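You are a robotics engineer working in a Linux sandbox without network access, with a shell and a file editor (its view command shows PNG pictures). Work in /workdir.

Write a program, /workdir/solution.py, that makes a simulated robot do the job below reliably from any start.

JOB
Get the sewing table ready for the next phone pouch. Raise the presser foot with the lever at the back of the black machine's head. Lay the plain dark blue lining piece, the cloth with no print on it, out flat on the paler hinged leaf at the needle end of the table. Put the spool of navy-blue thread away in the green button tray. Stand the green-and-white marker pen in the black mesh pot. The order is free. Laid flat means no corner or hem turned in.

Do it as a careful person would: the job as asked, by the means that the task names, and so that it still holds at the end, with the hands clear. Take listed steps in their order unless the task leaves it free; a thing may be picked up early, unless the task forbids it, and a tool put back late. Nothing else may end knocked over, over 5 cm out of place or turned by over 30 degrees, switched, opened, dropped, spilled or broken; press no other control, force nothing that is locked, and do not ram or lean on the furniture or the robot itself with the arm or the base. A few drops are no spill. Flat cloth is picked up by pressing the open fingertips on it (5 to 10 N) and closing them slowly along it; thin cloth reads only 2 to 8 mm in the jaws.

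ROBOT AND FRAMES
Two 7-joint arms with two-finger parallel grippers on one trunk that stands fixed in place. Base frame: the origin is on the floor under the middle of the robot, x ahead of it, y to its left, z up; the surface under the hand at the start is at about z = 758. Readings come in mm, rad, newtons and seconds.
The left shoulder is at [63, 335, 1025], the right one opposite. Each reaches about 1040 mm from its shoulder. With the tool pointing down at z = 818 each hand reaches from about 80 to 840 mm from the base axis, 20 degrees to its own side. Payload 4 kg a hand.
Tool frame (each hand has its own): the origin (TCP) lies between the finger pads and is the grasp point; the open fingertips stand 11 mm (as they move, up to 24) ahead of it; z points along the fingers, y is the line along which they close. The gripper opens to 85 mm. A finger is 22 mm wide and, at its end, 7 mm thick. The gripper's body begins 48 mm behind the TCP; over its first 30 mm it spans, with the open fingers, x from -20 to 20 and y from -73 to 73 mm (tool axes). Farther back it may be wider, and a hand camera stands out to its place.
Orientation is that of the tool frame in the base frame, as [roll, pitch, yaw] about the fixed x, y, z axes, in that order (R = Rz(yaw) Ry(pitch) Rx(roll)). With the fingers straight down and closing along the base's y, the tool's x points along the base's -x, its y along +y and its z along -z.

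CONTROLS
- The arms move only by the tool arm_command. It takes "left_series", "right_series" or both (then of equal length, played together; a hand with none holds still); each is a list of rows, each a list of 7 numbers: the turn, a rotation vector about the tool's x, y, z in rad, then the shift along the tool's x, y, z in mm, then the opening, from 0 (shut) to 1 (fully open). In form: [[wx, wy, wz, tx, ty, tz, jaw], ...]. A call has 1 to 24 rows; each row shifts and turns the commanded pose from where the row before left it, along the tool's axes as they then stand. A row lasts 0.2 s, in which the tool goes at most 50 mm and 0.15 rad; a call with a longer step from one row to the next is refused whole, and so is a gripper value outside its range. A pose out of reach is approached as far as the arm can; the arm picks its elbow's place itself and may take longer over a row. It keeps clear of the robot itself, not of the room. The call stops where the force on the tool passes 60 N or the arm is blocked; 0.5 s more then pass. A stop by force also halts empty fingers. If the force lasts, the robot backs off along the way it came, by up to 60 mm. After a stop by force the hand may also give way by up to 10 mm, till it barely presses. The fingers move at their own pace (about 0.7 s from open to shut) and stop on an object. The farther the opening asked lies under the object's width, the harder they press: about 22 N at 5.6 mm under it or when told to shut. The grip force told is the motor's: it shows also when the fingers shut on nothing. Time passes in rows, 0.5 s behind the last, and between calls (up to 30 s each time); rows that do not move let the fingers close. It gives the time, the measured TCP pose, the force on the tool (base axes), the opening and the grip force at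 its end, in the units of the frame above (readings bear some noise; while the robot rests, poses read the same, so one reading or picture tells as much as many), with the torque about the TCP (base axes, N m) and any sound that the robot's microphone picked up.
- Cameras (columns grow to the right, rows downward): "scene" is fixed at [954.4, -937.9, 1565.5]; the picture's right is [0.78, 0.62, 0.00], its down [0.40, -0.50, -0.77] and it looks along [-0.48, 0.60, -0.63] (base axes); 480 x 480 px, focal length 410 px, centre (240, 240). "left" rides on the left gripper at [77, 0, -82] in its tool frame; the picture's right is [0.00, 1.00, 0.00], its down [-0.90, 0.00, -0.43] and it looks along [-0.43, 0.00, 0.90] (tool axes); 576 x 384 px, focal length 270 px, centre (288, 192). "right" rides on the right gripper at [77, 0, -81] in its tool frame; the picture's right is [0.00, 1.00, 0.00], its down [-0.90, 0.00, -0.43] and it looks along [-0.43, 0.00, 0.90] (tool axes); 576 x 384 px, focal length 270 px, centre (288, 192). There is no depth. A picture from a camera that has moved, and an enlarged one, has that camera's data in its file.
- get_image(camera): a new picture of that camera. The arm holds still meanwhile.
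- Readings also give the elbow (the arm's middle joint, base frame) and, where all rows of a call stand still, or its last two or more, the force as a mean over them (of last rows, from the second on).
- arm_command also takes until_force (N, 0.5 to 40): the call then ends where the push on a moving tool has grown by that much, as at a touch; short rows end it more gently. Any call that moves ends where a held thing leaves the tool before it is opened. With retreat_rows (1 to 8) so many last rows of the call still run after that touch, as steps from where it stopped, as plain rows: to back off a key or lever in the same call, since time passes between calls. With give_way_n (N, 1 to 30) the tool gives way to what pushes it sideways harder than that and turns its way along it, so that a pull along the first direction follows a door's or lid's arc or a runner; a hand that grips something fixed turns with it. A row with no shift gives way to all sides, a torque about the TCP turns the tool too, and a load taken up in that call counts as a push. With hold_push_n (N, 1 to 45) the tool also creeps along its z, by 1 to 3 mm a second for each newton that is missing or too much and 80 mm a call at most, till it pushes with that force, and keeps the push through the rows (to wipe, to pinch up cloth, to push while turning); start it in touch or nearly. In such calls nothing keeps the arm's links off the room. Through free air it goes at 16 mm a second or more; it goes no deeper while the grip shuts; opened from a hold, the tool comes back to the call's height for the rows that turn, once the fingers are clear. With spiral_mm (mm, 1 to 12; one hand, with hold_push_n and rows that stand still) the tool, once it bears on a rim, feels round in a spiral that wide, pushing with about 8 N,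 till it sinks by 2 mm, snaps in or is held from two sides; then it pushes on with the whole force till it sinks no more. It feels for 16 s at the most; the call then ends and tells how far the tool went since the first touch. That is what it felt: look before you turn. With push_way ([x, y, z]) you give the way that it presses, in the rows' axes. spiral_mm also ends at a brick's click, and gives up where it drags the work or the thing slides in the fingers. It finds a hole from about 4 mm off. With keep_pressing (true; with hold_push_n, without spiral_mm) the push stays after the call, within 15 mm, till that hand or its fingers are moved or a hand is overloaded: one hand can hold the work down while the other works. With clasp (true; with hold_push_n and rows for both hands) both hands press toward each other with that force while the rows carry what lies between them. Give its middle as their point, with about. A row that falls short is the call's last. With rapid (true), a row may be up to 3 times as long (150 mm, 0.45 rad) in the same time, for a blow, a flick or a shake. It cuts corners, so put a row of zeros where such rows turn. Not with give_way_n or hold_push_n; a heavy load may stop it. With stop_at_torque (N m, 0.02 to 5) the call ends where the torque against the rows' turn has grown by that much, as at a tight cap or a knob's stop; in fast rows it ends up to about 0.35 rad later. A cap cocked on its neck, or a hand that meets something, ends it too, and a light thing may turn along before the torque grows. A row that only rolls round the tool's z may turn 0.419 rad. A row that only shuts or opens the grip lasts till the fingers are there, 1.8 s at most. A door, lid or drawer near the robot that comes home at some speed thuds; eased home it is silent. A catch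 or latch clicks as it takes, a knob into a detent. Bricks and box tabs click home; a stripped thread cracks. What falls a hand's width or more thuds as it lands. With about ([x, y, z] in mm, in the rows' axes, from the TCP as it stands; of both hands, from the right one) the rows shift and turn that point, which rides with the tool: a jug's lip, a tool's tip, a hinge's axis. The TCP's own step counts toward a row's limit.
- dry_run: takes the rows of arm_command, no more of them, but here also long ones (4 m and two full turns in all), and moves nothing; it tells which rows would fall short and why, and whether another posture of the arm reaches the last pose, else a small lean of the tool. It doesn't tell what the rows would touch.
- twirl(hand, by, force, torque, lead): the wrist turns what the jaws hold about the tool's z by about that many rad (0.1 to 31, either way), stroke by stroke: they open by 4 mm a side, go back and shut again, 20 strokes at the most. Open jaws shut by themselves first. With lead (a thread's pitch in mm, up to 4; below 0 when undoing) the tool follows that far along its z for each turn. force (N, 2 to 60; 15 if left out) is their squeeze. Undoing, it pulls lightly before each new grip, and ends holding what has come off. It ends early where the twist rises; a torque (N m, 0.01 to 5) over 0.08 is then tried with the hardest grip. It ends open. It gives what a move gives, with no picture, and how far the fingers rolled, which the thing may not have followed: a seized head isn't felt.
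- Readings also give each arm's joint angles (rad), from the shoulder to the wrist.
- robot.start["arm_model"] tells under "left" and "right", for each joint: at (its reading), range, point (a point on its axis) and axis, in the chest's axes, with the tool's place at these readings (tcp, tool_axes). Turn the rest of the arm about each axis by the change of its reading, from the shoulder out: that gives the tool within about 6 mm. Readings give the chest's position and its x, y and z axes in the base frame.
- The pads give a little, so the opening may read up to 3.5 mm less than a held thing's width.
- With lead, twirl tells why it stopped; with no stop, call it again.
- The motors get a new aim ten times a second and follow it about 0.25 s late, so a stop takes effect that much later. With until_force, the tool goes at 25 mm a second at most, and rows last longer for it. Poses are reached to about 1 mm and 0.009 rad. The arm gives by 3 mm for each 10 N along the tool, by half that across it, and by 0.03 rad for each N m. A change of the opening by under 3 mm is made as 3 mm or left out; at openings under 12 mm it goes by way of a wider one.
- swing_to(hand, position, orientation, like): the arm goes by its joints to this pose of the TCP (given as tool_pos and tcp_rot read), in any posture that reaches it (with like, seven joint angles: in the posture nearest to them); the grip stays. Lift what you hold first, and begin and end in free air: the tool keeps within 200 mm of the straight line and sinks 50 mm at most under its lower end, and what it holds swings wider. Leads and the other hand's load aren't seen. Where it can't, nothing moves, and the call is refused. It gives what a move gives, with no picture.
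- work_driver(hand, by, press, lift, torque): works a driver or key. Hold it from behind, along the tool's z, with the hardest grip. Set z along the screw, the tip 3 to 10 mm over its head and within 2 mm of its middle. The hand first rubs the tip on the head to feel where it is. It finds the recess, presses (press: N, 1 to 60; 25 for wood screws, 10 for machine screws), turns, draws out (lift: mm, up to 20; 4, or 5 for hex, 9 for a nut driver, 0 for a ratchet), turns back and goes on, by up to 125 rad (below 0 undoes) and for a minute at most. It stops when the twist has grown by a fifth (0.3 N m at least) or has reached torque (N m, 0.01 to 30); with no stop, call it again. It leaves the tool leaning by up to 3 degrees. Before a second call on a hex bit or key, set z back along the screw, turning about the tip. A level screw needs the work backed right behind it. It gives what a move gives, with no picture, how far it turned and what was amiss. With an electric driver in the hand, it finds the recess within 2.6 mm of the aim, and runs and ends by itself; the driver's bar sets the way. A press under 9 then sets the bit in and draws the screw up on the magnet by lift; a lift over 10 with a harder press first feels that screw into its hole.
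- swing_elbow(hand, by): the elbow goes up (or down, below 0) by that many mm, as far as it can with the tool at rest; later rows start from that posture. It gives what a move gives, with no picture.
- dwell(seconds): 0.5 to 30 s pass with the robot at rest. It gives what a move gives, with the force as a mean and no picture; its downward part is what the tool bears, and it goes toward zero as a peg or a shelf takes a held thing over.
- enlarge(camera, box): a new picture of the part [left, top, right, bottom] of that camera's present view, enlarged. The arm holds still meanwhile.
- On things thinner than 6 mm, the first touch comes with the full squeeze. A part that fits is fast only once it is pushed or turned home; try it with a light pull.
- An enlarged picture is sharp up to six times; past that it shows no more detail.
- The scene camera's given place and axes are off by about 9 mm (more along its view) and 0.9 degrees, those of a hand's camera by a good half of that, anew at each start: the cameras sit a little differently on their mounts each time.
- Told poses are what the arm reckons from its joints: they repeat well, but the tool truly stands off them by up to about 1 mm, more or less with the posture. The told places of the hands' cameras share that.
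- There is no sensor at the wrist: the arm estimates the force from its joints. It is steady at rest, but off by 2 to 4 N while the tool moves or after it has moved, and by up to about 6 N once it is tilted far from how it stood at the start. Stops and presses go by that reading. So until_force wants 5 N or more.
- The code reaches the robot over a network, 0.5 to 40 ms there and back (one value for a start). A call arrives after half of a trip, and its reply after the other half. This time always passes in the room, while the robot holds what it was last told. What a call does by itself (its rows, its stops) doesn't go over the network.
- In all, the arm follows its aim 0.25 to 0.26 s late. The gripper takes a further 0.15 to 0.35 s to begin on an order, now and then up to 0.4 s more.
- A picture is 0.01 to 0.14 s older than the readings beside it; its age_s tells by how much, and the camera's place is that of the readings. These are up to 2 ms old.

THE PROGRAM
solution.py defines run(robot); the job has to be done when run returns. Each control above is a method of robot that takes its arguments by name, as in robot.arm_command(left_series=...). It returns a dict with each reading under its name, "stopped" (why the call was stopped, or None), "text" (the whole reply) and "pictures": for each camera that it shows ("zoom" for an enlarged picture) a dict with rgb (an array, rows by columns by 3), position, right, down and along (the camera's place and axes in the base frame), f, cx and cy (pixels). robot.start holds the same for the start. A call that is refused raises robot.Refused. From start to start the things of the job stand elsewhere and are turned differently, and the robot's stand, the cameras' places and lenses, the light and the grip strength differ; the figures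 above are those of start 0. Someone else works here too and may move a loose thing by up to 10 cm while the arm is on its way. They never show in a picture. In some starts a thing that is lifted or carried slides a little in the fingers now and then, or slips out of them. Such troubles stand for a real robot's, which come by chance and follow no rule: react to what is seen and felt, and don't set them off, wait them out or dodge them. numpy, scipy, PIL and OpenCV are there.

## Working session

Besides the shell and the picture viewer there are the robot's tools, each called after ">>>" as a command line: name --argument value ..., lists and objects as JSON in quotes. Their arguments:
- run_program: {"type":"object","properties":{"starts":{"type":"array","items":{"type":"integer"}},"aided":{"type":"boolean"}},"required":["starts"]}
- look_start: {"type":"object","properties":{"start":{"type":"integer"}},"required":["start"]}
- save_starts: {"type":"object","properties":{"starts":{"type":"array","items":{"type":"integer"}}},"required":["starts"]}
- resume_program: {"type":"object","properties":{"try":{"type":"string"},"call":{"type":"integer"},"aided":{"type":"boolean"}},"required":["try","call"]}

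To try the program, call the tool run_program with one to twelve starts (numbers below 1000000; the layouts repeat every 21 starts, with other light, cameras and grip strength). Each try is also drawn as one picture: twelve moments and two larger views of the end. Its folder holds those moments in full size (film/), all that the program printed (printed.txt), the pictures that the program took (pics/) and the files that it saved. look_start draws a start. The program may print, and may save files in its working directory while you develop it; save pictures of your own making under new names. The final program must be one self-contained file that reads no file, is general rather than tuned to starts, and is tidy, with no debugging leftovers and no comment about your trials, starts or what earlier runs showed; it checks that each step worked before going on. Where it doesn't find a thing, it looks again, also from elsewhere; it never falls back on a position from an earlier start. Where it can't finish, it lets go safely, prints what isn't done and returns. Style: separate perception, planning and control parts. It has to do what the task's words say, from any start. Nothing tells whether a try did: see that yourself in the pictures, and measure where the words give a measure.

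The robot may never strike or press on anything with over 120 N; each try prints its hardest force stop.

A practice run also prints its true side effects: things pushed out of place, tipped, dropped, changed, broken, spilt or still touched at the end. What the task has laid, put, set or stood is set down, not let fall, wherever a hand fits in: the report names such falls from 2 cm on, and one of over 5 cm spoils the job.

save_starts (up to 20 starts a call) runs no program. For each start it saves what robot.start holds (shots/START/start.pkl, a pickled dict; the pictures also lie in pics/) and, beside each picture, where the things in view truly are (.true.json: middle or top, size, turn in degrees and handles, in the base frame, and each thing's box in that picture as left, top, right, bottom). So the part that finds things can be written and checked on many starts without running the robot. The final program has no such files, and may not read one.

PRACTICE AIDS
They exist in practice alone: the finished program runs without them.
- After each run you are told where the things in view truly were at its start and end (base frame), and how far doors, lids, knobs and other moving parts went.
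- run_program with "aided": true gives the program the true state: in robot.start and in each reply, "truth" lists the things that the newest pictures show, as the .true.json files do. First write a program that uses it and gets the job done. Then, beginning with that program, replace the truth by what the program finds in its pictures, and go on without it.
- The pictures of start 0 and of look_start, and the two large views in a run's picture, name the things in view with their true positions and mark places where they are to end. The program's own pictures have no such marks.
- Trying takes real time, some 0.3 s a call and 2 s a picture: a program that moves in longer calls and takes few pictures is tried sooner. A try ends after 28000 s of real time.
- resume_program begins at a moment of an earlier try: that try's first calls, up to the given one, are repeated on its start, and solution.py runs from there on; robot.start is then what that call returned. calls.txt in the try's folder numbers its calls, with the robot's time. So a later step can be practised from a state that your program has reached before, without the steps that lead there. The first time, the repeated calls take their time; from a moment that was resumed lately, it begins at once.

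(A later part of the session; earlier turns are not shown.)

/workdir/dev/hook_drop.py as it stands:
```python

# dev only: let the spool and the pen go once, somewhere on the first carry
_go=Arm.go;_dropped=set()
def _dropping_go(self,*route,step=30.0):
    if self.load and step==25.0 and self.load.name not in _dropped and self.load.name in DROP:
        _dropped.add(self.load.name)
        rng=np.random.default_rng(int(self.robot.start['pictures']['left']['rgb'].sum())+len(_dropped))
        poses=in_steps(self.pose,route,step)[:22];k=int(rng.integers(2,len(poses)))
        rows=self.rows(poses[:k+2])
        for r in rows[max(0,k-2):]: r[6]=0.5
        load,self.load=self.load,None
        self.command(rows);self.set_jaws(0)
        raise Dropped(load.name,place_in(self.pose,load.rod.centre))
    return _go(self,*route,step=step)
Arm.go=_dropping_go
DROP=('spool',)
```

>>> resume_program --try "017_start36" --call 79 --aided true

```text
start 36: the program ran to its end; ended at 828 s after 291 calls; force stops 0; side effects: none; picture: runs/019_start36/film.png
truly, at the start (base frame, mm): presser foot lever middle [449.0, -197.0, 839.0], turned to -0.0 degrees (shut 0.0, open 80.0); quilted lining piece middle [838.0, -578.0, 759.0], its own corners [[934.0, -659.0, 758.0], [942.0, -511.0, 758.0], [744.0, -500.0, 759.0], [737.0, -648.0, 759.0]], 100% lying open; table leaf top top [530.0, -600.0, 758.0], turned 90.0 degrees; navy thread spool middle [500.0, 18.0, 968.0], turned 90.0 degrees; button tray middle [783.0, -95.0, 771.0], turned -16.0 degrees; marker pen middle [480.0, -370.0, 767.0], turned 90.0 degrees; pen pot middle [944.0, -279.0, 807.0], turned -22.0 degrees; bobbin winder lever middle [469.0, 62.0, 954.0], turned to 0.0 degrees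 (shut 0.0, open 50.0); winder spindle middle [512.0, 58.0, 950.0], turned to 0.0 degrees (shut 0.0, open 360.0); foot pressure screw middle [483.0, -196.0, 956.0], turned to 0.0 degrees (shut -180.0, open 180.0); thread take-up lever middle [500.0, -213.0, 920.0], slid to -0.0 (shut -35.0, open 12.0); hand wheel middle [500.0, 119.0, 903.0], turned to -0.0 degrees (shut 0.0, open 360.0); hand crank middle [500.0, 198.0, 956.0], turned to -0.0 degrees (shut 0.0, open 360.0); needle bar middle [496.0, -199.0, 865.0], slid to 7.7 (shut -3.0, open 29.0); thread tension dial middle [481.0, -222.0, 861.0], turned to 0.0 degrees (shut -120.0, open 120.0); presser foot middle [484.0, -200.0, 816.0], slid to -0.0 (shut 0.0, open 10.0)
truly, at the end (base frame, mm): presser foot lever middle [430.0, -197.0, 882.0], turned to 80.0 degrees (shut 0.0, open 80.0); quilted lining piece middle [530.0, -598.0, 759.0], its own corners [[626.0, -678.0, 758.0], [633.0, -530.0, 758.0], [436.0, -520.0, 759.0], [428.0, -668.0, 759.0]], 100% lying open; table leaf top top [530.0, -600.0, 758.0], turned 90.0 degrees; navy thread spool middle [783.0, -96.0, 787.0], turned 70.0 degrees; button tray middle [783.0, -95.0, 771.0], turned -16.0 degrees; marker pen middle [946.0, -278.0, 830.0], turned -31.0 degrees; pen pot middle [944.0, -279.0, 807.0], turned -22.0 degrees; hand crank middle [500.0, 198.0, 956.0], turned to -0.0 degrees (shut 0.0, open 360.0); pink thread spool middle [395.0, 430.0, 779.0], turned 90.0 degrees; white thread spool middle [422.0, 494.0, 779.0], turned 90.0 degrees; black thread spool middle [379.0, 524.0, 779.0], turned 90.0 degrees; yellow thread spool middle [406.0, 592.0, 779.0], turned 90.0 degrees; pencil middle [545.0, 500.0, 762.0], turned 93.0 degrees; white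 marking chalk middle [472.0, 599.0, 761.0], turned 115.0 degrees; hand wheel middle [500.0, 119.0, 903.0], turned to -0.0 degrees (shut 0.0, open 360.0); table leaf middle [529.0, -551.0, 749.0], turned to -0.0 degrees (shut 0.0, open 119.0)
truly, parts that move: presser foot lever turns from 0 (shut) to 80 (open) degrees: -0 at the start, -0 to 80 on the way, 80 at the end; bobbin winder lever turns from 0 (shut) to 50 (open) degrees: 0 at the start, 0 to 0 on the way, 0 at the end; winder spindle turns from 0 (shut) to 360 (open) degrees: 0 at the start, 0 to 0 on the way, 0 at the end; foot pressure screw turns from -180 (shut) to 180 (open) degrees: 0 at the start, 0 to 0 on the way, 0 at the end; thread take-up lever slides from -35 (shut) to 12 (open) mm: -0 at the start, -0 to -0 on the way, -0 at the end; hand wheel turns from 0 (shut) to 360 (open) degrees: -0 at the start, -0 to -0 on the way, -0 at the end; hand crank turns from 0 (shut) to 360 (open) degrees: -0 at the start, -0 to -0 on the way, -0 at the end; needle bar slides from -3 (shut) to 29 (open) mm: 7.7 at the start, 7.7 to 7.7 on the way, 7.7 at the end
Setback: the left arm was stopped: stopped in row 12 (left hand): the arm was blocked (hand on something outside); the commanded pose is now the measured one.
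Setback: the left arm was stopped: stopped in row 12 (left hand): the arm was blocked (hand on something outside); the commanded pose is now the measured one.
Setback: the left arm was stopped: stopped in row 12 (left hand): the arm was blocked (hand on something outside); the commanded pose is now the measured one.
Setback: the left arm was stopped: stopped in row 12 (left hand): the arm was blocked (hand on something outside); the commanded pose is now the measured one.
Setback: the left arm was stopped: stopped in row 12 (left hand): the arm was blocked (hand on something outside); the commanded pose is now the measured one.
Setback: the left arm was stopped: stopped in row 12 (left hand): the arm was blocked (hand on something outside); the commanded pose is now the measured one.
Setback: the left arm was stopped: stopped in row 12 (left hand): the arm was blocked (hand on something outside); the commanded pose is now the measured one.
Setback: the left arm was stopped: stopped in row 12 (left hand): the arm was blocked (hand on something outside); the commanded pose is now the measured one.
Setback: the left arm was stopped: stopped in row 12 (left hand): the arm was blocked (hand on something outside); the commanded pose is now the measured one.
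Setback: the left arm was stopped: stopped in row 12 (left hand): the arm was blocked (hand on something outside); the commanded pose is now the measured one.
Setback: the left arm was stopped: stopped in row 12 (left hand): the arm was blocked (hand on something outside); the commanded pose is now the measured one.
Setback: the left arm was stopped: stopped in row 12 (left hand): the arm was blocked (hand on something outside); the commanded pose is now the measured one.
Not done: raise the presser foot.
```

>>> resume_program --try "017_start34" --call 79 --aided true

```text
start 34: the program ran to its end; ended at 925 s after 345 calls; force stops 0; side effects: none; picture: runs/020_start34/film.png
truly, at the start (base frame, mm): presser foot lever middle [449.0, -97.0, 839.0], turned to -0.0 degrees (shut 0.0, open 80.0); quilted lining piece middle [838.0, -478.0, 759.0], its own corners [[934.0, -559.0, 758.0], [942.0, -411.0, 758.0], [744.0, -400.0, 759.0], [737.0, -548.0, 759.0]], 100% lying open; table leaf top top [530.0, -500.0, 758.0], turned 90.0 degrees; navy thread spool middle [500.0, 118.0, 968.0], turned 90.0 degrees; button tray middle [877.0, 64.0, 771.0], turned -83.0 degrees; marker pen middle [480.0, -270.0, 767.0], turned 90.0 degrees; pen pot middle [823.0, -265.0, 807.0], turned -130.0 degrees; foot pressure screw middle [483.0, -96.0, 956.0], turned to 0.0 degrees (shut -180.0, open 180.0); bobbin winder lever middle [468.0, 162.0, 954.0], turned to 0.0 degrees (shut 0.0, open 50.0); winder spindle middle [512.0, 158.0, 950.0], turned to 0.0 degrees (shut 0.0, open 360.0); thread tension dial middle [481.0, -122.0, 861.0], turned to 0.0 degrees (shut -120.0, open 120.0); hand wheel middle [500.0, 219.0, 903.0], turned to -0.0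 degrees (shut 0.0, open 360.0); hand crank middle [500.0, 298.0, 956.0], turned to -0.0 degrees (shut 0.0, open 360.0); presser foot middle [484.0, -100.0, 816.0], slid to -0.0 (shut 0.0, open 10.0); slide plate middle [500.0, -144.0, 759.0], slid to 0.0 (shut 0.0, open 52.0)
truly, at the end (base frame, mm): presser foot lever middle [430.0, -97.0, 882.0], turned to 80.0 degrees (shut 0.0, open 80.0); quilted lining piece middle [532.0, -505.0, 759.0], its own corners [[620.0, -594.0, 758.0], [641.0, -446.0, 758.0], [445.0, -419.0, 759.0], [425.0, -566.0, 759.0]], 100% lying open; table leaf top top [530.0, -500.0, 758.0], turned 90.0 degrees; navy thread spool middle [878.0, 63.0, 787.0], turned 97.0 degrees; button tray middle [877.0, 64.0, 771.0], turned -83.0 degrees; marker pen middle [752.0, -204.0, 829.0], turned 8.0 degrees; pen pot middle [771.0, -201.0, 807.0], turned -129.0 degrees; hand crank middle [500.0, 298.0, 956.0], turned to -0.0 degrees (shut 0.0, open 360.0); hand wheel middle [500.0, 219.0, 903.0], turned to -0.0 degrees (shut 0.0, open 360.0); bobbin winder lever middle [468.0, 162.0, 954.0], turned to 0.0 degrees (shut 0.0, open 50.0); pink thread spool middle [395.0, 530.0, 779.0], turned 90.0 degrees; white thread spool middle [422.0, 594.0, 779.0], turned 90.0 degrees; black thread spool middle [379.0, 624.0, 779.0], turned 90.0 degrees; yellow thread spool middle [406.0, 692.0, 779.0], turned 90.0 degrees; pencil middle [545.0, 600.0, 762.0], turned 93.0 degrees
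truly, parts that move: presser foot lever turns from 0 (shut) to 80 (open) degrees: -0 at the start, -0 to 80 on the way, 80 at the end; foot pressure screw turns from -180 (shut) to 180 (open) degrees: 0 at the start, 0 to 0 on the way, 0 at the end; bobbin winder lever turns from 0 (shut) to 50 (open) degrees: 0 at the start, 0 to 0 on the way, 0 at the end; winder spindle turns from 0 (shut) to 360 (open) degrees: 0 at the start, 0 to 0 on the way, 0 at the end; thread tension dial turns from -120 (shut) to 120 (open) degrees: 0 at the start, 0 to 0 on the way, 0 at the end; hand wheel turns from 0 (shut) to 360 (open) degrees: -0 at the start, -0 to -0 on the way, -0 at the end; hand crank turns from 0 (shut) to 360 (open) degrees: -0 at the start, -0 to -0 on the way, -0 at the end; presser foot slides from 0 (shut) to 10 (open) mm: -0 at the start, -0 to 8.3 on the way, 8.3 at the end
Setback: the left arm fell short of its aim.
Setback: the left arm fell short of its aim.
Setback: the left arm fell short of its aim.
Setback: the left arm fell short of its aim.
Setback: the left arm fell short of its aim.
Setback: the left arm was stopped: stopped in row 7 (left hand): the held thing left the tool; the commanded pose is now the measured one.
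Setback: the pen slipped out of the fingers.
Setback: the pen slipped out of the fingers.
Setback: the left arm fell short of its aim.
Setback: the left arm fell short of its aim.
Setback: the left arm fell short of its aim.
Setback: the left arm fell short of its aim.
Setback: the left arm fell short of its aim.
Setback: the left arm fell short of its aim.
Not done: raise the presser foot.
```

```bash
cd /workdir && ls && ls runs dev src && wc -l src/*.py && cat dev/build.sh
```

```text
dev
pics
runs
shots
solution.py
src
src_v1
src_v2
start0
dev:
all.py
brief.py
build.sh
cal1.py
common.py
comp.pkl
comp.py
data.py
e1.py
e2.py
e3.py
e4.py
e5.py
ev.py
evp.py
evs.pkl
evs.py
fake.py
fk1.py
h_left.png
h_right.png
hook_drop.py
hook_resume.py
kin.py
lib.py
lib0.py
m.png
mont.py
penreach.py
sc0.png
sc18.png
sc9.png
showfalse.py
spy.py
stub.py
trouble.py

runs:
003_start0
004_start0
005_start0
006_start0
006_start3
007_start1
008_start0
008_start11
008_start14
008_start3
008_start4
008_start6
009_start0
009_start12
010_start10
010_start14
010_start15
010_start16
010_start2
010_start20
010_start5
010_start7
011_start7
011_start9
012_start13
012_start17
012_start18
012_start19
012_start21
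012_start22
012_start23
012_start8
013_start24
013_start25
013_start26
013_start27
013_start28
013_start29
014_start25
014_start28
014_start29
014_start30
014_start31
015_start28
015_start32
016_start25
016_start29
016_start30
016_start33
017_start29
017_start34
017_start35
017_start36
018_start34
018_start36
019_start36
020_start34

src:
a_head.py
b1.py
b2.py
c_plan.py
d_ctl.py
e_job.py
  134 src/a_head.py
  166 src/b1.py
  372 src/b2.py
  289 src/c_plan.py
  127 src/d_ctl.py
  528 src/e_job.py
 1616 total
#!/bin/bash
cd /workdir
case $1 in
 stub) cat src/a_head.py dev/stub.py src/c_plan.py src/d_ctl.py src/e_job.py dev/spy.py > solution.py;;
 spy) cat src/a_head.py src/b1.py src/b2.py src/c_plan.py src/d_ctl.py src/e_job.py dev/spy.py > solution.py;;
 drop) cat src/a_head.py src/b1.py src/b2.py src/c_plan.py src/d_ctl.py src/e_job.py dev/spy.py dev/hook_drop.py > solution.py;;
 final) cat src/a_head.py src/b1.py src/b2.py src/c_plan.py src/d_ctl.py src/e_job.py > solution.py;;
esac
python3 -c "import solution"
if [ "$1" = resume ]; then cat src/a_head.py src/b1.py src/b2.py src/c_plan.py src/d_ctl.py src/e_job.py dev/spy.py dev/hook_resume.py > solution.py; fi
```

```bash
cd /workdir && cat src/e_job.py
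```

```text
# ======================================================================================
# The job
# ======================================================================================

# Pictures from above: the hand, the point looked at (x, y), and the hand's heading, tilt and roll.
SURVEY = (
    ("right", (680, -540), (-15, 30, 0)), ("right", (780, -250), (10, 35, 0)), ("right", (480, -200), (30, 40, 0)),
    ("right", (470, -250), (-90, 0, 0)), ("right", (510, -450), (0, 5, 0)),
    ("left", (470, 0), (-90, 0, 0)), ("left", (500, 0), (-30, 5, 0)), ("left", (470, -30), (-40, 40, 0)),
    ("left", (780, 60), (-20, 35, 0)),
)
WIDER_SURVEY = (
    ("left", (650, -60), (-40, 15, 0)), ("left", (900, 200), (-10, 50, 0)), ("left", (560, 300), (0, 20, 0)),
    ("left", (850, 500), (15, 50, 0)), ("left", (560, 580), (30, 40, 0)), ("left", (420, 120), (-70, 45, 0)),
    ("right", (420, -80), (65, 45, 0)), ("right", (660, -130), (20, 15, 0)), ("right", (920, -150), (10, 50, 0)),
    ("right", (900, -560), (-15, 50, 0)), ("right", (450, -620), (-35, 20, 0)),
)
PARKED = {"left": Pose(np.array([380.0, 450.0, 1150.0]), facing(20, 10)),
          "right": Pose(np.array([380.0, -620.0, 1150.0]), facing(-35, 10))}
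HIGH = 1090.0               # a hand at this height is well clear of all that stands on the table
NEARBY = 120.0              # a thing left farther than this from its goal cannot have got there
FREE_SPOTS = tuple(itertools.product((150, 230, 310), (-280, -150, 0, 120)))    # in the machine's frame
FINDERS = {"pen": find_pen, "spool": find_spool, "tray": find_tray, "pot": find_pot, "lining": find_lining}
# Where a loaded hand stands to see the holder past its fingers: ahead of, beside and above the place over it.
LOOKOUTS = {
    "tray": ((-35, 0, 0), (-70, 60, 0), (-70, -60, 0), (0, 70, 0), (0, -70, 0), (-130, 0, 60), (0, 0, 0)),
    "pot": ((-120, 70, 0), (-120, -70, 0), (-50, 110, 0), (-50, -110, 0), (-220, 80, 80), (-220, -80, 80),
            (0, 120, 0), (0, -120, 0), (-80, 0, 0)),
}


class DeadEnd(Exception):
    """A thing is nowhere to be seen, or out of every reach; trying again would not help."""


class Workplace:
    """The two arms and what is known of the table; it looks and moves, but handles nothing."""

    def __init__(self, robot):
        self.start = robot.start
        self.arms = {hand: Arm(robot, hand) for hand in ("left", "right")}
        self.mounts, self.table_z = None, TABLE_Z
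        self.machine = None
        self.seen = {}          # the newest sighting of each thing
        self.last_view = None

    # ---- looking ------------------------------------------------------------------------

    def survey(self):
        """Looks over the table from above, calibrates the hand cameras and finds everything."""
        shots = [(hand, self.start["pictures"][hand]) for hand in self.arms]
        for plan in (SURVEY, WIDER_SURVEY):
            shots += [(arm.hand, arm.picture()) for arm in self.tour(plan)]
            self.mounts, self.table_z = calibrate(shots)
            views = [View(picture, MAX_OPENING, self.mounts[hand], self.table_z) for hand, picture in shots]
            overhead = Overhead(views, ("gold", "red wood", "pale wood"))
            self.machine = find_machine(overhead)
            if self.machine is None:
                continue
            found = {name: best_of(find(view, self.machine) for view in views) for name, find in FINDERS.items()}
            found["leaf"] = find_leaf(overhead, self.machine)
            self.seen = {name: thing for name, thing in found.items() if thing}
            if len(self.seen) == len(found):
                return
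        if self.machine is None:
            raise DeadEnd("the sewing machine is not to be found")

    def tour(self, plan):
        """Brings the hands to the planned places one by one and yields the arm that is there."""
        for hand, xy, attitude in plan:
            arm = self.arms[hand]
            if self.station(arm, viewpoint(arm.chain, at_height(xy, TABLE_Z), facing(*attitude), HIGH)):
                yield arm

    def station(self, arm, pose):
        """Brings a hand to a high place for a picture. False if it cannot get there."""
        if arm.chain.posture(pose) is None:
            return False
        self.park(self.other(arm))
        self.rise(arm)
        try:
            arm.swing(pose)
        except NoRoute:
            return False
        return True

    def view(self, arm):
        """A new picture; if the hand holds the pen, also how the pen now sits in it."""
        self.last_view = view = View(arm.picture(), arm.width, self.mounts[arm.hand], self.table_z)
        if arm.load and arm.load.name == "pen":
            arm.load = arm.load._replace(rod=find_held_pen(view, arm.load.rod, arm.load.cap_ahead))
        if arm.load:
            view.hide(load_balls(arm.load))
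        return view

    def views_of(self, place, sides=(0, 60, -60)):
        """Slanting pictures of a place from several sides."""
        for side in sides:
            for arm, tilt in itertools.product(self.by_nearness(place), (50, 35, 15)):
                R = facing(heading_of(place - arm.chain.shoulder) + side, tilt)
                pose = viewpoint(arm.chain, place, R, HIGH, row=130)
                if gap(pose.p, arm.chain.shoulder) > 280 and pose.p[0] > 250 and self.station(arm, pose):
                    yield self.view(arm)
                    break

    def spot(self, name, view, anywhere=False):
        """Looks for a thing in one picture, near its last place or anywhere. True if it is there."""
        found = FINDERS[name](view, self.machine, None if anywhere else self.seen[name])
        if found:
            self.seen[name] = found
        return found is not None

    def find(self, name):
        """Takes a fresh look for a thing: where it is expected, else all over the table."""
        if name in self.seen:
            self.expect(name, self.seen[name].centre)
            for view in self.views_of(self.seen[name].centre):
                if self.spot(name, view) or self.spot(name, view, anywhere=True):
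                    return self.seen[name]
        if any(self.spot(name, self.view(arm), anywhere=True) for arm in self.tour(SURVEY + WIDER_SURVEY)):
            return self.seen[name]
        raise DeadEnd(f"the {name} is not to be found")

    def known(self, name):
        """The newest sighting of a thing; a mere expectation is looked up first."""
        return self.seen[name] if self.is_sighted(name) else self.find(name)

    def is_sighted(self, name):
        return name in self.seen and self.seen[name].score > 0

    def expect(self, name, place):
        """Notes where a thing that may have moved should be looked for."""
        self.seen[name] = Sighting(place, UP, 0.0)

    def is_in(self, name, holder, reach=42):
        known = name in self.seen and holder in self.seen
        return known and gap(self.seen[name].centre, self.seen[holder].centre) < reach

    # ---- moving -------------------------------------------------------------------------

    def other(self, arm):
        return self.arms["left" if arm.hand == "right" else "right"]

    def by_nearness(self, place):
        return sorted(self.arms.values(), key=lambda arm: gap(arm.chain.shoulder, place))

    def blocks(self, *left_out):
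        """What the arms have to keep clear of."""
        z, frame = self.table_z, self.machine
        blocks = {"deck": ROBOT_DECK, "table": post((0, 0), 3000, z),
                  "pin": post(place_in(frame, SPOOL_SEAT), SPOOL_RADIUS, z + SPOOL_SEAT[2] + SPOOL_LENGTH)}
        for i, (middle, half, bottom, top) in enumerate(MACHINE_BLOCKS):
            blocks[i] = Block(Pose(place_in(frame, at_height(middle, 0)), frame.R), half, 0, z + bottom, z + top)
        if "pot" in self.seen:
            blocks["pot"] = post(self.seen["pot"].centre, POT_RADIUS, z + POT_HEIGHT)
        if self.is_in("pen", "pot"):
            blocks["pen"] = post(self.seen["pot"].centre, POT_RADIUS + 10, z + POT_FLOOR + PEN_LENGTH)
        elif self.is_sighted("pen") and is_upright(self.seen["pen"].axis):
            blocks["pen"] = post(self.seen["pen"].centre, PEN_RADIUS, z + PEN_LENGTH)
        if "tray" in self.seen:
            height = BUTTON_HEIGHT + SPOOL_LENGTH if self.is_in("spool", "tray") else TRAY_HEIGHT
            blocks["tray"] = post(self.seen["tray"].centre, 0.62 * TRAY_SIDE, z + height)
        return [block for name, block in blocks.items() if name not in left_out]

    def rise(self, arm):
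        """Lifts a hand to where it may swing freely."""
        if arm.pose.p[2] < HIGH - 10:
            try:
                arm.travel(arm.chain.raised(arm.pose, HIGH), self.blocks())
            except NoRoute:
                arm.travel(arm.chain.heaved(arm.joints, HIGH), self.blocks())

    def park(self, arm):
        if not arm.is_at(PARKED[arm.hand]):
            self.rise(arm)
            arm.swing(PARKED[arm.hand])

    def bring(self, arm, pose):
        """Brings an arm to a pose, with the other one out of its way.

        An empty hand comes from above, in a fresh posture; a loaded one goes the short way if it can.
        """
        self.park(self.other(arm))
        if arm.load or arm.is_at(pose, 130, 0.6):
            with contextlib.suppress(NoRoute):
                return arm.travel(pose, self.blocks())
        self.rise(arm)
        for above in arm.chain.approaches(pose, HIGH):
            with contextlib.suppress(NoRoute):
                arm.swing(above)
                return arm.travel(pose, self.blocks())
        arm.swing(PARKED[arm.hand])
        arm.travel(pose, self.blocks())


class Job(Workplace):
    """The four steps, each with its check."""

    def __init__(self, robot):
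        super().__init__(robot)
        self.foot_up = False
        self.tucked = None      # where the lining was last seen turned in
        self.missed = []        # grips that did not take hold

    # ---- the presser foot ---------------------------------------------------------------

    def raise_foot(self):
        """Pinches the lever and leads it up along its arc; a second pinch tells that it stays there."""
        arm = self.arms["left"]
        for angle in (0, 28, 56, LEVER_SWING):
            grip = lever_pose(self.machine, angle)
            arm.set_jaws(40)
            self.bring(arm, backed(grip, 60))
            pinched = not arm.feel(grip, force=8) and abs(arm.set_jaws(0, rows=5) - LEVER_WIDTH) < 5
            if pinched:
                arm.go(*[lever_pose(self.machine, a) for a in np.linspace(angle, LEVER_SWING, 13)[1:]], step=8)
                arm.set_jaws(26, rows=3)
                self.foot_up = abs(arm.set_jaws(0, rows=4) - LEVER_WIDTH) < 5
            arm.let_go(40)
            arm.go(backed(arm.pose, 60), step=12)
            if pinched:
                return
        raise Setback("the lever was not between the fingers")

    def foot_is_up(self):
        return self.foot_up

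    # ---- picking up and setting down ----------------------------------------------------

    def choose(self, name, options):
        """The first of the options (arm and grip) that has not missed before; if all have, the first again."""
        tried = []
        for arm, grip in options:
            if not any(is_like(grip, missed) for missed in self.missed):
                return arm, grip
            tried.append((arm, grip))
        if not tried:
            self.expect(name, self.seen[name].centre)
            raise DeadEnd(f"no grip on the {name} is in reach")
        self.missed = []
        return tried[0]

    def close_in(self, name, options):
        """Hovers over the chosen grip till a look from there confirms it."""
        confirmed = False
        for _ in range(6):
            thing = self.known(name)
            arm, grip = self.choose(name, options(thing))
            if abs(arm.opening - grip.opening) > 3:
                arm.set_jaws(grip.opening)
            if confirmed and arm.is_at(grip.hover, 12, 0.25):
                arm.go(grip.hover)
                return arm, grip
            try:
                self.bring(arm, grip.hover)
            except NoRoute:
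                self.missed.append(grip)
                continue
            confirmed = self.spot(name, self.view(arm))
            if not confirmed:
                self.expect(name, thing.centre)
        raise Setback(f"the {name} could not be pinned down")

    def pick(self, arm, grip, widths):
        """Goes down to the grip, closes the fingers and lifts. The thing's width has to lie in the range."""
        self.missed.append(grip)        # till it proves to hold
        arm.go(shifted(grip.pose, 25 * UP), step=15)
        if grip.on_table:
            arm.feel(shifted(grip.pose, -16 * UP), step=3)
            stretch = tip_drop(grip.pose.R, widths[0]) - tip_drop(grip.pose.R, grip.opening)
            free = arm.pose.p[2] + stretch < grip.pose.p[2] + 5
            arm.go(shifted(arm.pose, (1.5 + stretch) * UP))
        else:
            free = not arm.feel(grip.pose, force=7)
        self.expect(grip.load.name, place_in(grip.pose, grip.load.rod.centre))
        if not free or not widths[0] < arm.set_jaws(0, rows=6) < widths[1]:
            arm.let_go(grip.opening)
            arm.go(shifted(arm.pose, 70 * UP), step=15)
            raise Setback(f"the grip on the {grip.load.name} missed")
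        self.missed.pop()
        arm.load = grip.load
        arm.go(shifted(arm.pose, 60 * UP), step=8)

    def set_down(self, arm, holder, plan, height):
        """Carries the load over the holder and lowers it till it touches the holder's floor.

        plan(arm, load) gives the pose in which the load rests there.
        """
        misses, touches = 0, 0
        for _ in range(14):
            before, setting = self.seen[holder].centre, plan(arm, arm.load)
            if setting is None:
                raise Setback(f"the {holder} is out of reach")
            heading = turn(UP, heading_of(setting.R[:, 2]))
            lookouts = [shifted(setting, heading @ offset + height * UP) for offset in LOOKOUTS[holder]]
            lookouts = [pose for pose in lookouts if arm.planner(self.blocks()).allows([pose], 12)]
            if misses >= len(lookouts):
                self.expect(holder, before)
                raise Setback(f"the {holder} is not in view")
            self.bring(arm, lookouts[misses])
            if not self.spot(holder, self.view(arm)):
                misses += 1
                continue
            misses, place, setting = 0, self.seen[holder].centre, plan(arm, arm.load)
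            if setting is None or gap(place, before) > 25:
                continue
            over = shifted(setting, height * UP)
            self.bring(arm, over)
            if arm.feel(shifted(setting, -18 * UP)) and arm.pose.p[2] < setting.p[2] + 16:
                touches += 1
                if fit_holder(self.view(arm), holder, place[None, :2], self.seen[holder]) or touches > 2:
                    self.expect(arm.load.name, place)
                    return
            arm.go(over, step=15)
        raise Setback(f"the floor of the {holder} was not reached")

    def put_aside(self, arm):
        """Sets a load that cannot be delivered down on a free part of the table, the way it was taken."""
        load = arm.load
        planner = Planner(arm.chain, self.blocks("table"), arm.width + 14, load)
        holder = self.seen["pot" if load.name == "pen" else "tray"].centre
        targets = [place_in(self.machine, (x, y, resting_height(load))) for x, y in FREE_SPOTS]
        for target in sorted(targets, key=lambda spot: abs(gap(spot, holder) - 200)):
            poses = settings(arm.chain, load.taken, load.rod.centre, target)
            pose = next((pose for pose in poses if planner.allows([pose, shifted(pose, 120 * UP)], 25)), None)
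            if pose is None:
                continue
            over = shifted(pose, 120 * UP)
            self.bring(arm, over)
            if arm.feel(shifted(pose, -30 * UP)) and arm.pose.p[2] < pose.p[2] + 25:
                arm.let_go(arm.width + 14)
                self.expect(load.name, target)
            arm.go(over, step=12)
            if arm.load is None:
                return
        raise Setback(f"there is no free place for the {load.name}")

    # ---- the spool ----------------------------------------------------------------------

    def tray_setting(self, arm, load, leans=(0, 8, -8, 16, -16, 25)):
        target = at_height(self.seen["tray"].centre, self.table_z + BUTTON_HEIGHT + resting_height(load))
        planner = Planner(arm.chain, self.blocks("tray", "table"), 44, load)
        poses = settings(arm.chain, load.taken, load.rod.centre, target, leans)
        return next((pose for pose in poses if planner.allows([pose, shifted(pose, 60 * UP)], 15)), None)

    def spool_options(self, spool):
        """Arms and grips for the spool: first those that reach the tray with ease, last those that only move it."""
        demands, tilts = ((50, [0]), (0, [0]), (0, [12, 24]), (0, None)), (30, 38, 45, 52, 20, 10, 58)
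        for (spare, leans), tilt, arm in itertools.product(demands, tilts, self.by_nearness(self.seen["tray"].centre)):
            for grip in spool_grips(spool, arm.chain, tilt, self.table_z):
                if Planner(arm.chain, self.blocks("pin"), grip.opening).allows_grip(grip):
                    setting = self.tray_setting(arm, grip.load, leans) if leans else grip.pose
                    if setting is None or arm.chain.stretch(setting) > WRIST_REACH - spare:
                        break
                    yield arm, grip

    def put_spool_away(self):
        self.known("tray")
        arm, grip = self.close_in("spool", self.spool_options)
        self.pick(arm, grip, (21, 47))
        self.set_down(arm, "tray", self.tray_setting, 60)
        arm.let_go(arm.width + 13)
        arm.go(shifted(arm.pose, 70 * UP), step=12)

    def spool_is_away(self):
        if not self.is_in("spool", "tray", NEARBY):
            return False
        self.find("spool")
        if not self.spot("tray", self.last_view):
            self.find("tray")
        return self.is_in("spool", "tray")

    # ---- the pen ------------------------------------------------------------------------

    def pot_setting(self, arm, load):
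        if (load.rod.centre - (0, 0, 20)) @ load.rod.axis < 20:
            return None     # too little of the pen hangs under the fingers
        depth = (POT_HEIGHT - POT_FLOOR) / 2
        target = at_height(self.seen["pot"].centre, self.table_z + POT_FLOOR + depth)
        point = load.rod.centre + (PEN_LENGTH / 2 - depth) * load.rod.axis
        planner = Planner(arm.chain, self.blocks("pot", "pen", "table"), 36, load)
        poses = settings(arm.chain, hanging(load.rod.axis), point, target, (0, -10, 10, -18))
        return next((pose for pose in poses if planner.allows([pose, shifted(pose, 125 * UP)], 20)), None)

    def pen_options(self, pen):
        """Arms and grips for the pen: first those that can stand it in the pot, then those that only move it."""
        arms = self.by_nearness((pen.centre + self.seen["pot"].centre) / 2)
        for direct, offsets, tilts in ((True, (36, 48), (30, 45, 56)), (False, (0, 45, -45), (15, 30, 42, 54))):
            if is_upright(pen.axis):
                pairs = ((grip, arm) for arm in arms for grip in standing_pen_grips(pen, arm.chain))
            else:
                pairs = itertools.product(lying_pen_grips(pen, self.table_z, offsets, tilts), arms)
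            for grip, arm in pairs:
                if Planner(arm.chain, self.blocks("pen"), grip.opening).allows_grip(grip):
                    if not direct or self.pot_setting(arm, grip.load):
                        yield arm, grip

    def stand_pen(self):
        self.known("pot")
        arm, grip = self.close_in("pen", self.pen_options)
        self.pick(arm, grip, (12, 24))
        self.view(arm)
        self.set_down(arm, "pot", self.pot_setting, 125)
        arm.let_go(35)
        arm.go(backed(arm.pose, 80), step=12)

    def pen_stands(self):
        """Two pictures from different sides have to agree that the pen is in the pot."""
        if not self.is_in("pen", "pot", NEARBY):
            return False
        pot = self.find("pot")
        views = [self.last_view]
        for view in self.views_of(pot.centre, sides=(70, -70, 30, -30)):
            others = [other for other in views if gap(other.eye, view.eye) > 120]
            if any(pen_in_pot_score([view, other], pot) > 0.7 for other in others):
                self.expect("pen", pot.centre)
                return True
            views.append(view)
        return False

    # ---- the lining ---------------------------------------------------------------------

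    def lining_shift(self, lining):
        """The slide that brings the lining to the leaf or, once there, draws it away from a tucked-in part."""
        shift = at_height(self.seen["leaf"].centre - lining.centre, 0)
        if np.linalg.norm(shift) < 30 and self.tucked is not None:
            return 25 * level(heading_of(lining.centre - self.tucked))
        return shift

    def press_options(self, lining):
        """Arms and poses in which the open fingertips press on the lining to slide it."""
        shift = self.lining_shift(lining)
        spot = sliding_spot(lining, level(heading_of(shift)), 70)
        for tilt, arm, side in itertools.product((25, 35, 15, 45), self.by_nearness(spot), (0, 180, 30, -30, 150, -150)):
            R = facing(heading_of(-shift) + side, tilt)
            press = Pose(spot - tip_ahead(70) * R[:, 2] + 11 * R[:, 0], R)
            hover = shifted(press, 80 * UP)
            course = [press, hover, shifted(press, shift / 2), shifted(press, shift)]
            if Planner(arm.chain, self.blocks("table"), 70).allows(course, 10):
                yield arm, Grip(press, hover, 70, True, None)

    def lay_lining(self):
        """Presses lightly on the lining's leading edge and slides it over, so that it stays flat."""
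        if "leaf" not in self.seen:
            raise DeadEnd("the leaf is not to be found")
        arm, press = self.close_in("lining", self.press_options)
        lining = self.seen["lining"]
        shift = self.lining_shift(lining)
        arm.go(shifted(press.pose, 20 * UP), step=15)
        touches = arm.feel(shifted(press.pose, -14 * UP), step=3) and arm.pose.p[2] < press.pose.p[2] + 8
        self.spot("lining", self.view(arm))
        if touches and gap(self.seen["lining"].centre, lining.centre) < 20:
            self.expect("lining", lining.centre + shift)
            arm.move([shifted(arm.pose, shift)], step=8, hold_push_n=5, push_way=(arm.pose.R.T @ -UP).tolist())
        arm.go(shifted(arm.pose, 70 * UP), step=10)

    def lining_is_laid(self):
        if not self.is_in("lining", "leaf", NEARBY):
            return False
        lining = self.find("lining")
        bare = bare_spots(self.last_view, lining)
        self.tucked = bare.mean(axis=0) if len(bare) > 2 else None
        return self.is_in("lining", "leaf", 30) and self.tucked is None

    # ---- seeing a step through ----------------------------------------------------------

    def attempt(self, action):
        """Runs an action or a check. After a setback it frees and clears the hands and gives None."""
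        try:
            return action()
        except Setback as setback:
            print(f"Setback: {setback}.")
            if isinstance(setback, Dropped):
                self.expect(setback.name, at_height(setback.place, self.table_z))
        for arm in self.arms.values():
            self.clear(arm)
        return None

    def clear(self, arm):
        """Empties a hand safely and parks it."""
        for _ in range(3):
            try:
                if arm.load:
                    self.put_aside(arm)
                elif arm.opening < 30:
                    arm.let_go(40)
                return self.park(arm)
            except Dropped as drop:
                self.expect(drop.name, at_height(drop.place, self.table_z))
            except Setback:
                try:
                    arm.feel(shifted(backed(arm.pose, 30), 30 * UP), force=10)
                except Setback as setback:
                    print(f"Setback: {setback}.")

    def see_through(self, action, check, tries=6):
        """Does a step, and does it again, till its check holds. A dead end stops the tries."""
        try:
            for _ in range(tries):
                holds = self.attempt(check)
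                if holds:
                    return True
                if holds is not None:
                    self.attempt(action)
            return self.attempt(check)
        except DeadEnd as reason:
            print(f"Giving up: {reason}.")
            return False


def run(robot):
    job = Job(robot)
    try:
        job.survey()
    except (DeadEnd, Setback) as trouble:
        print(f"Nothing is done: {trouble}.")
        return
    steps = {
        "raise the presser foot": (job.raise_foot, job.foot_is_up),
        "put the spool in the tray": (job.put_spool_away, job.spool_is_away),
        "stand the pen in the pot": (job.stand_pen, job.pen_stands),
        "lay the lining flat on the leaf": (job.lay_lining, job.lining_is_laid),
    }
    for _ in range(2):      # the second round makes sure that everything still holds
        undone = [name for name, step in steps.items() if not job.see_through(*step)]
    for arm in job.arms.values():
        job.clear(arm)
    print("Not done: " + "; ".join(undone) + "." if undone else "The table is ready.")
```

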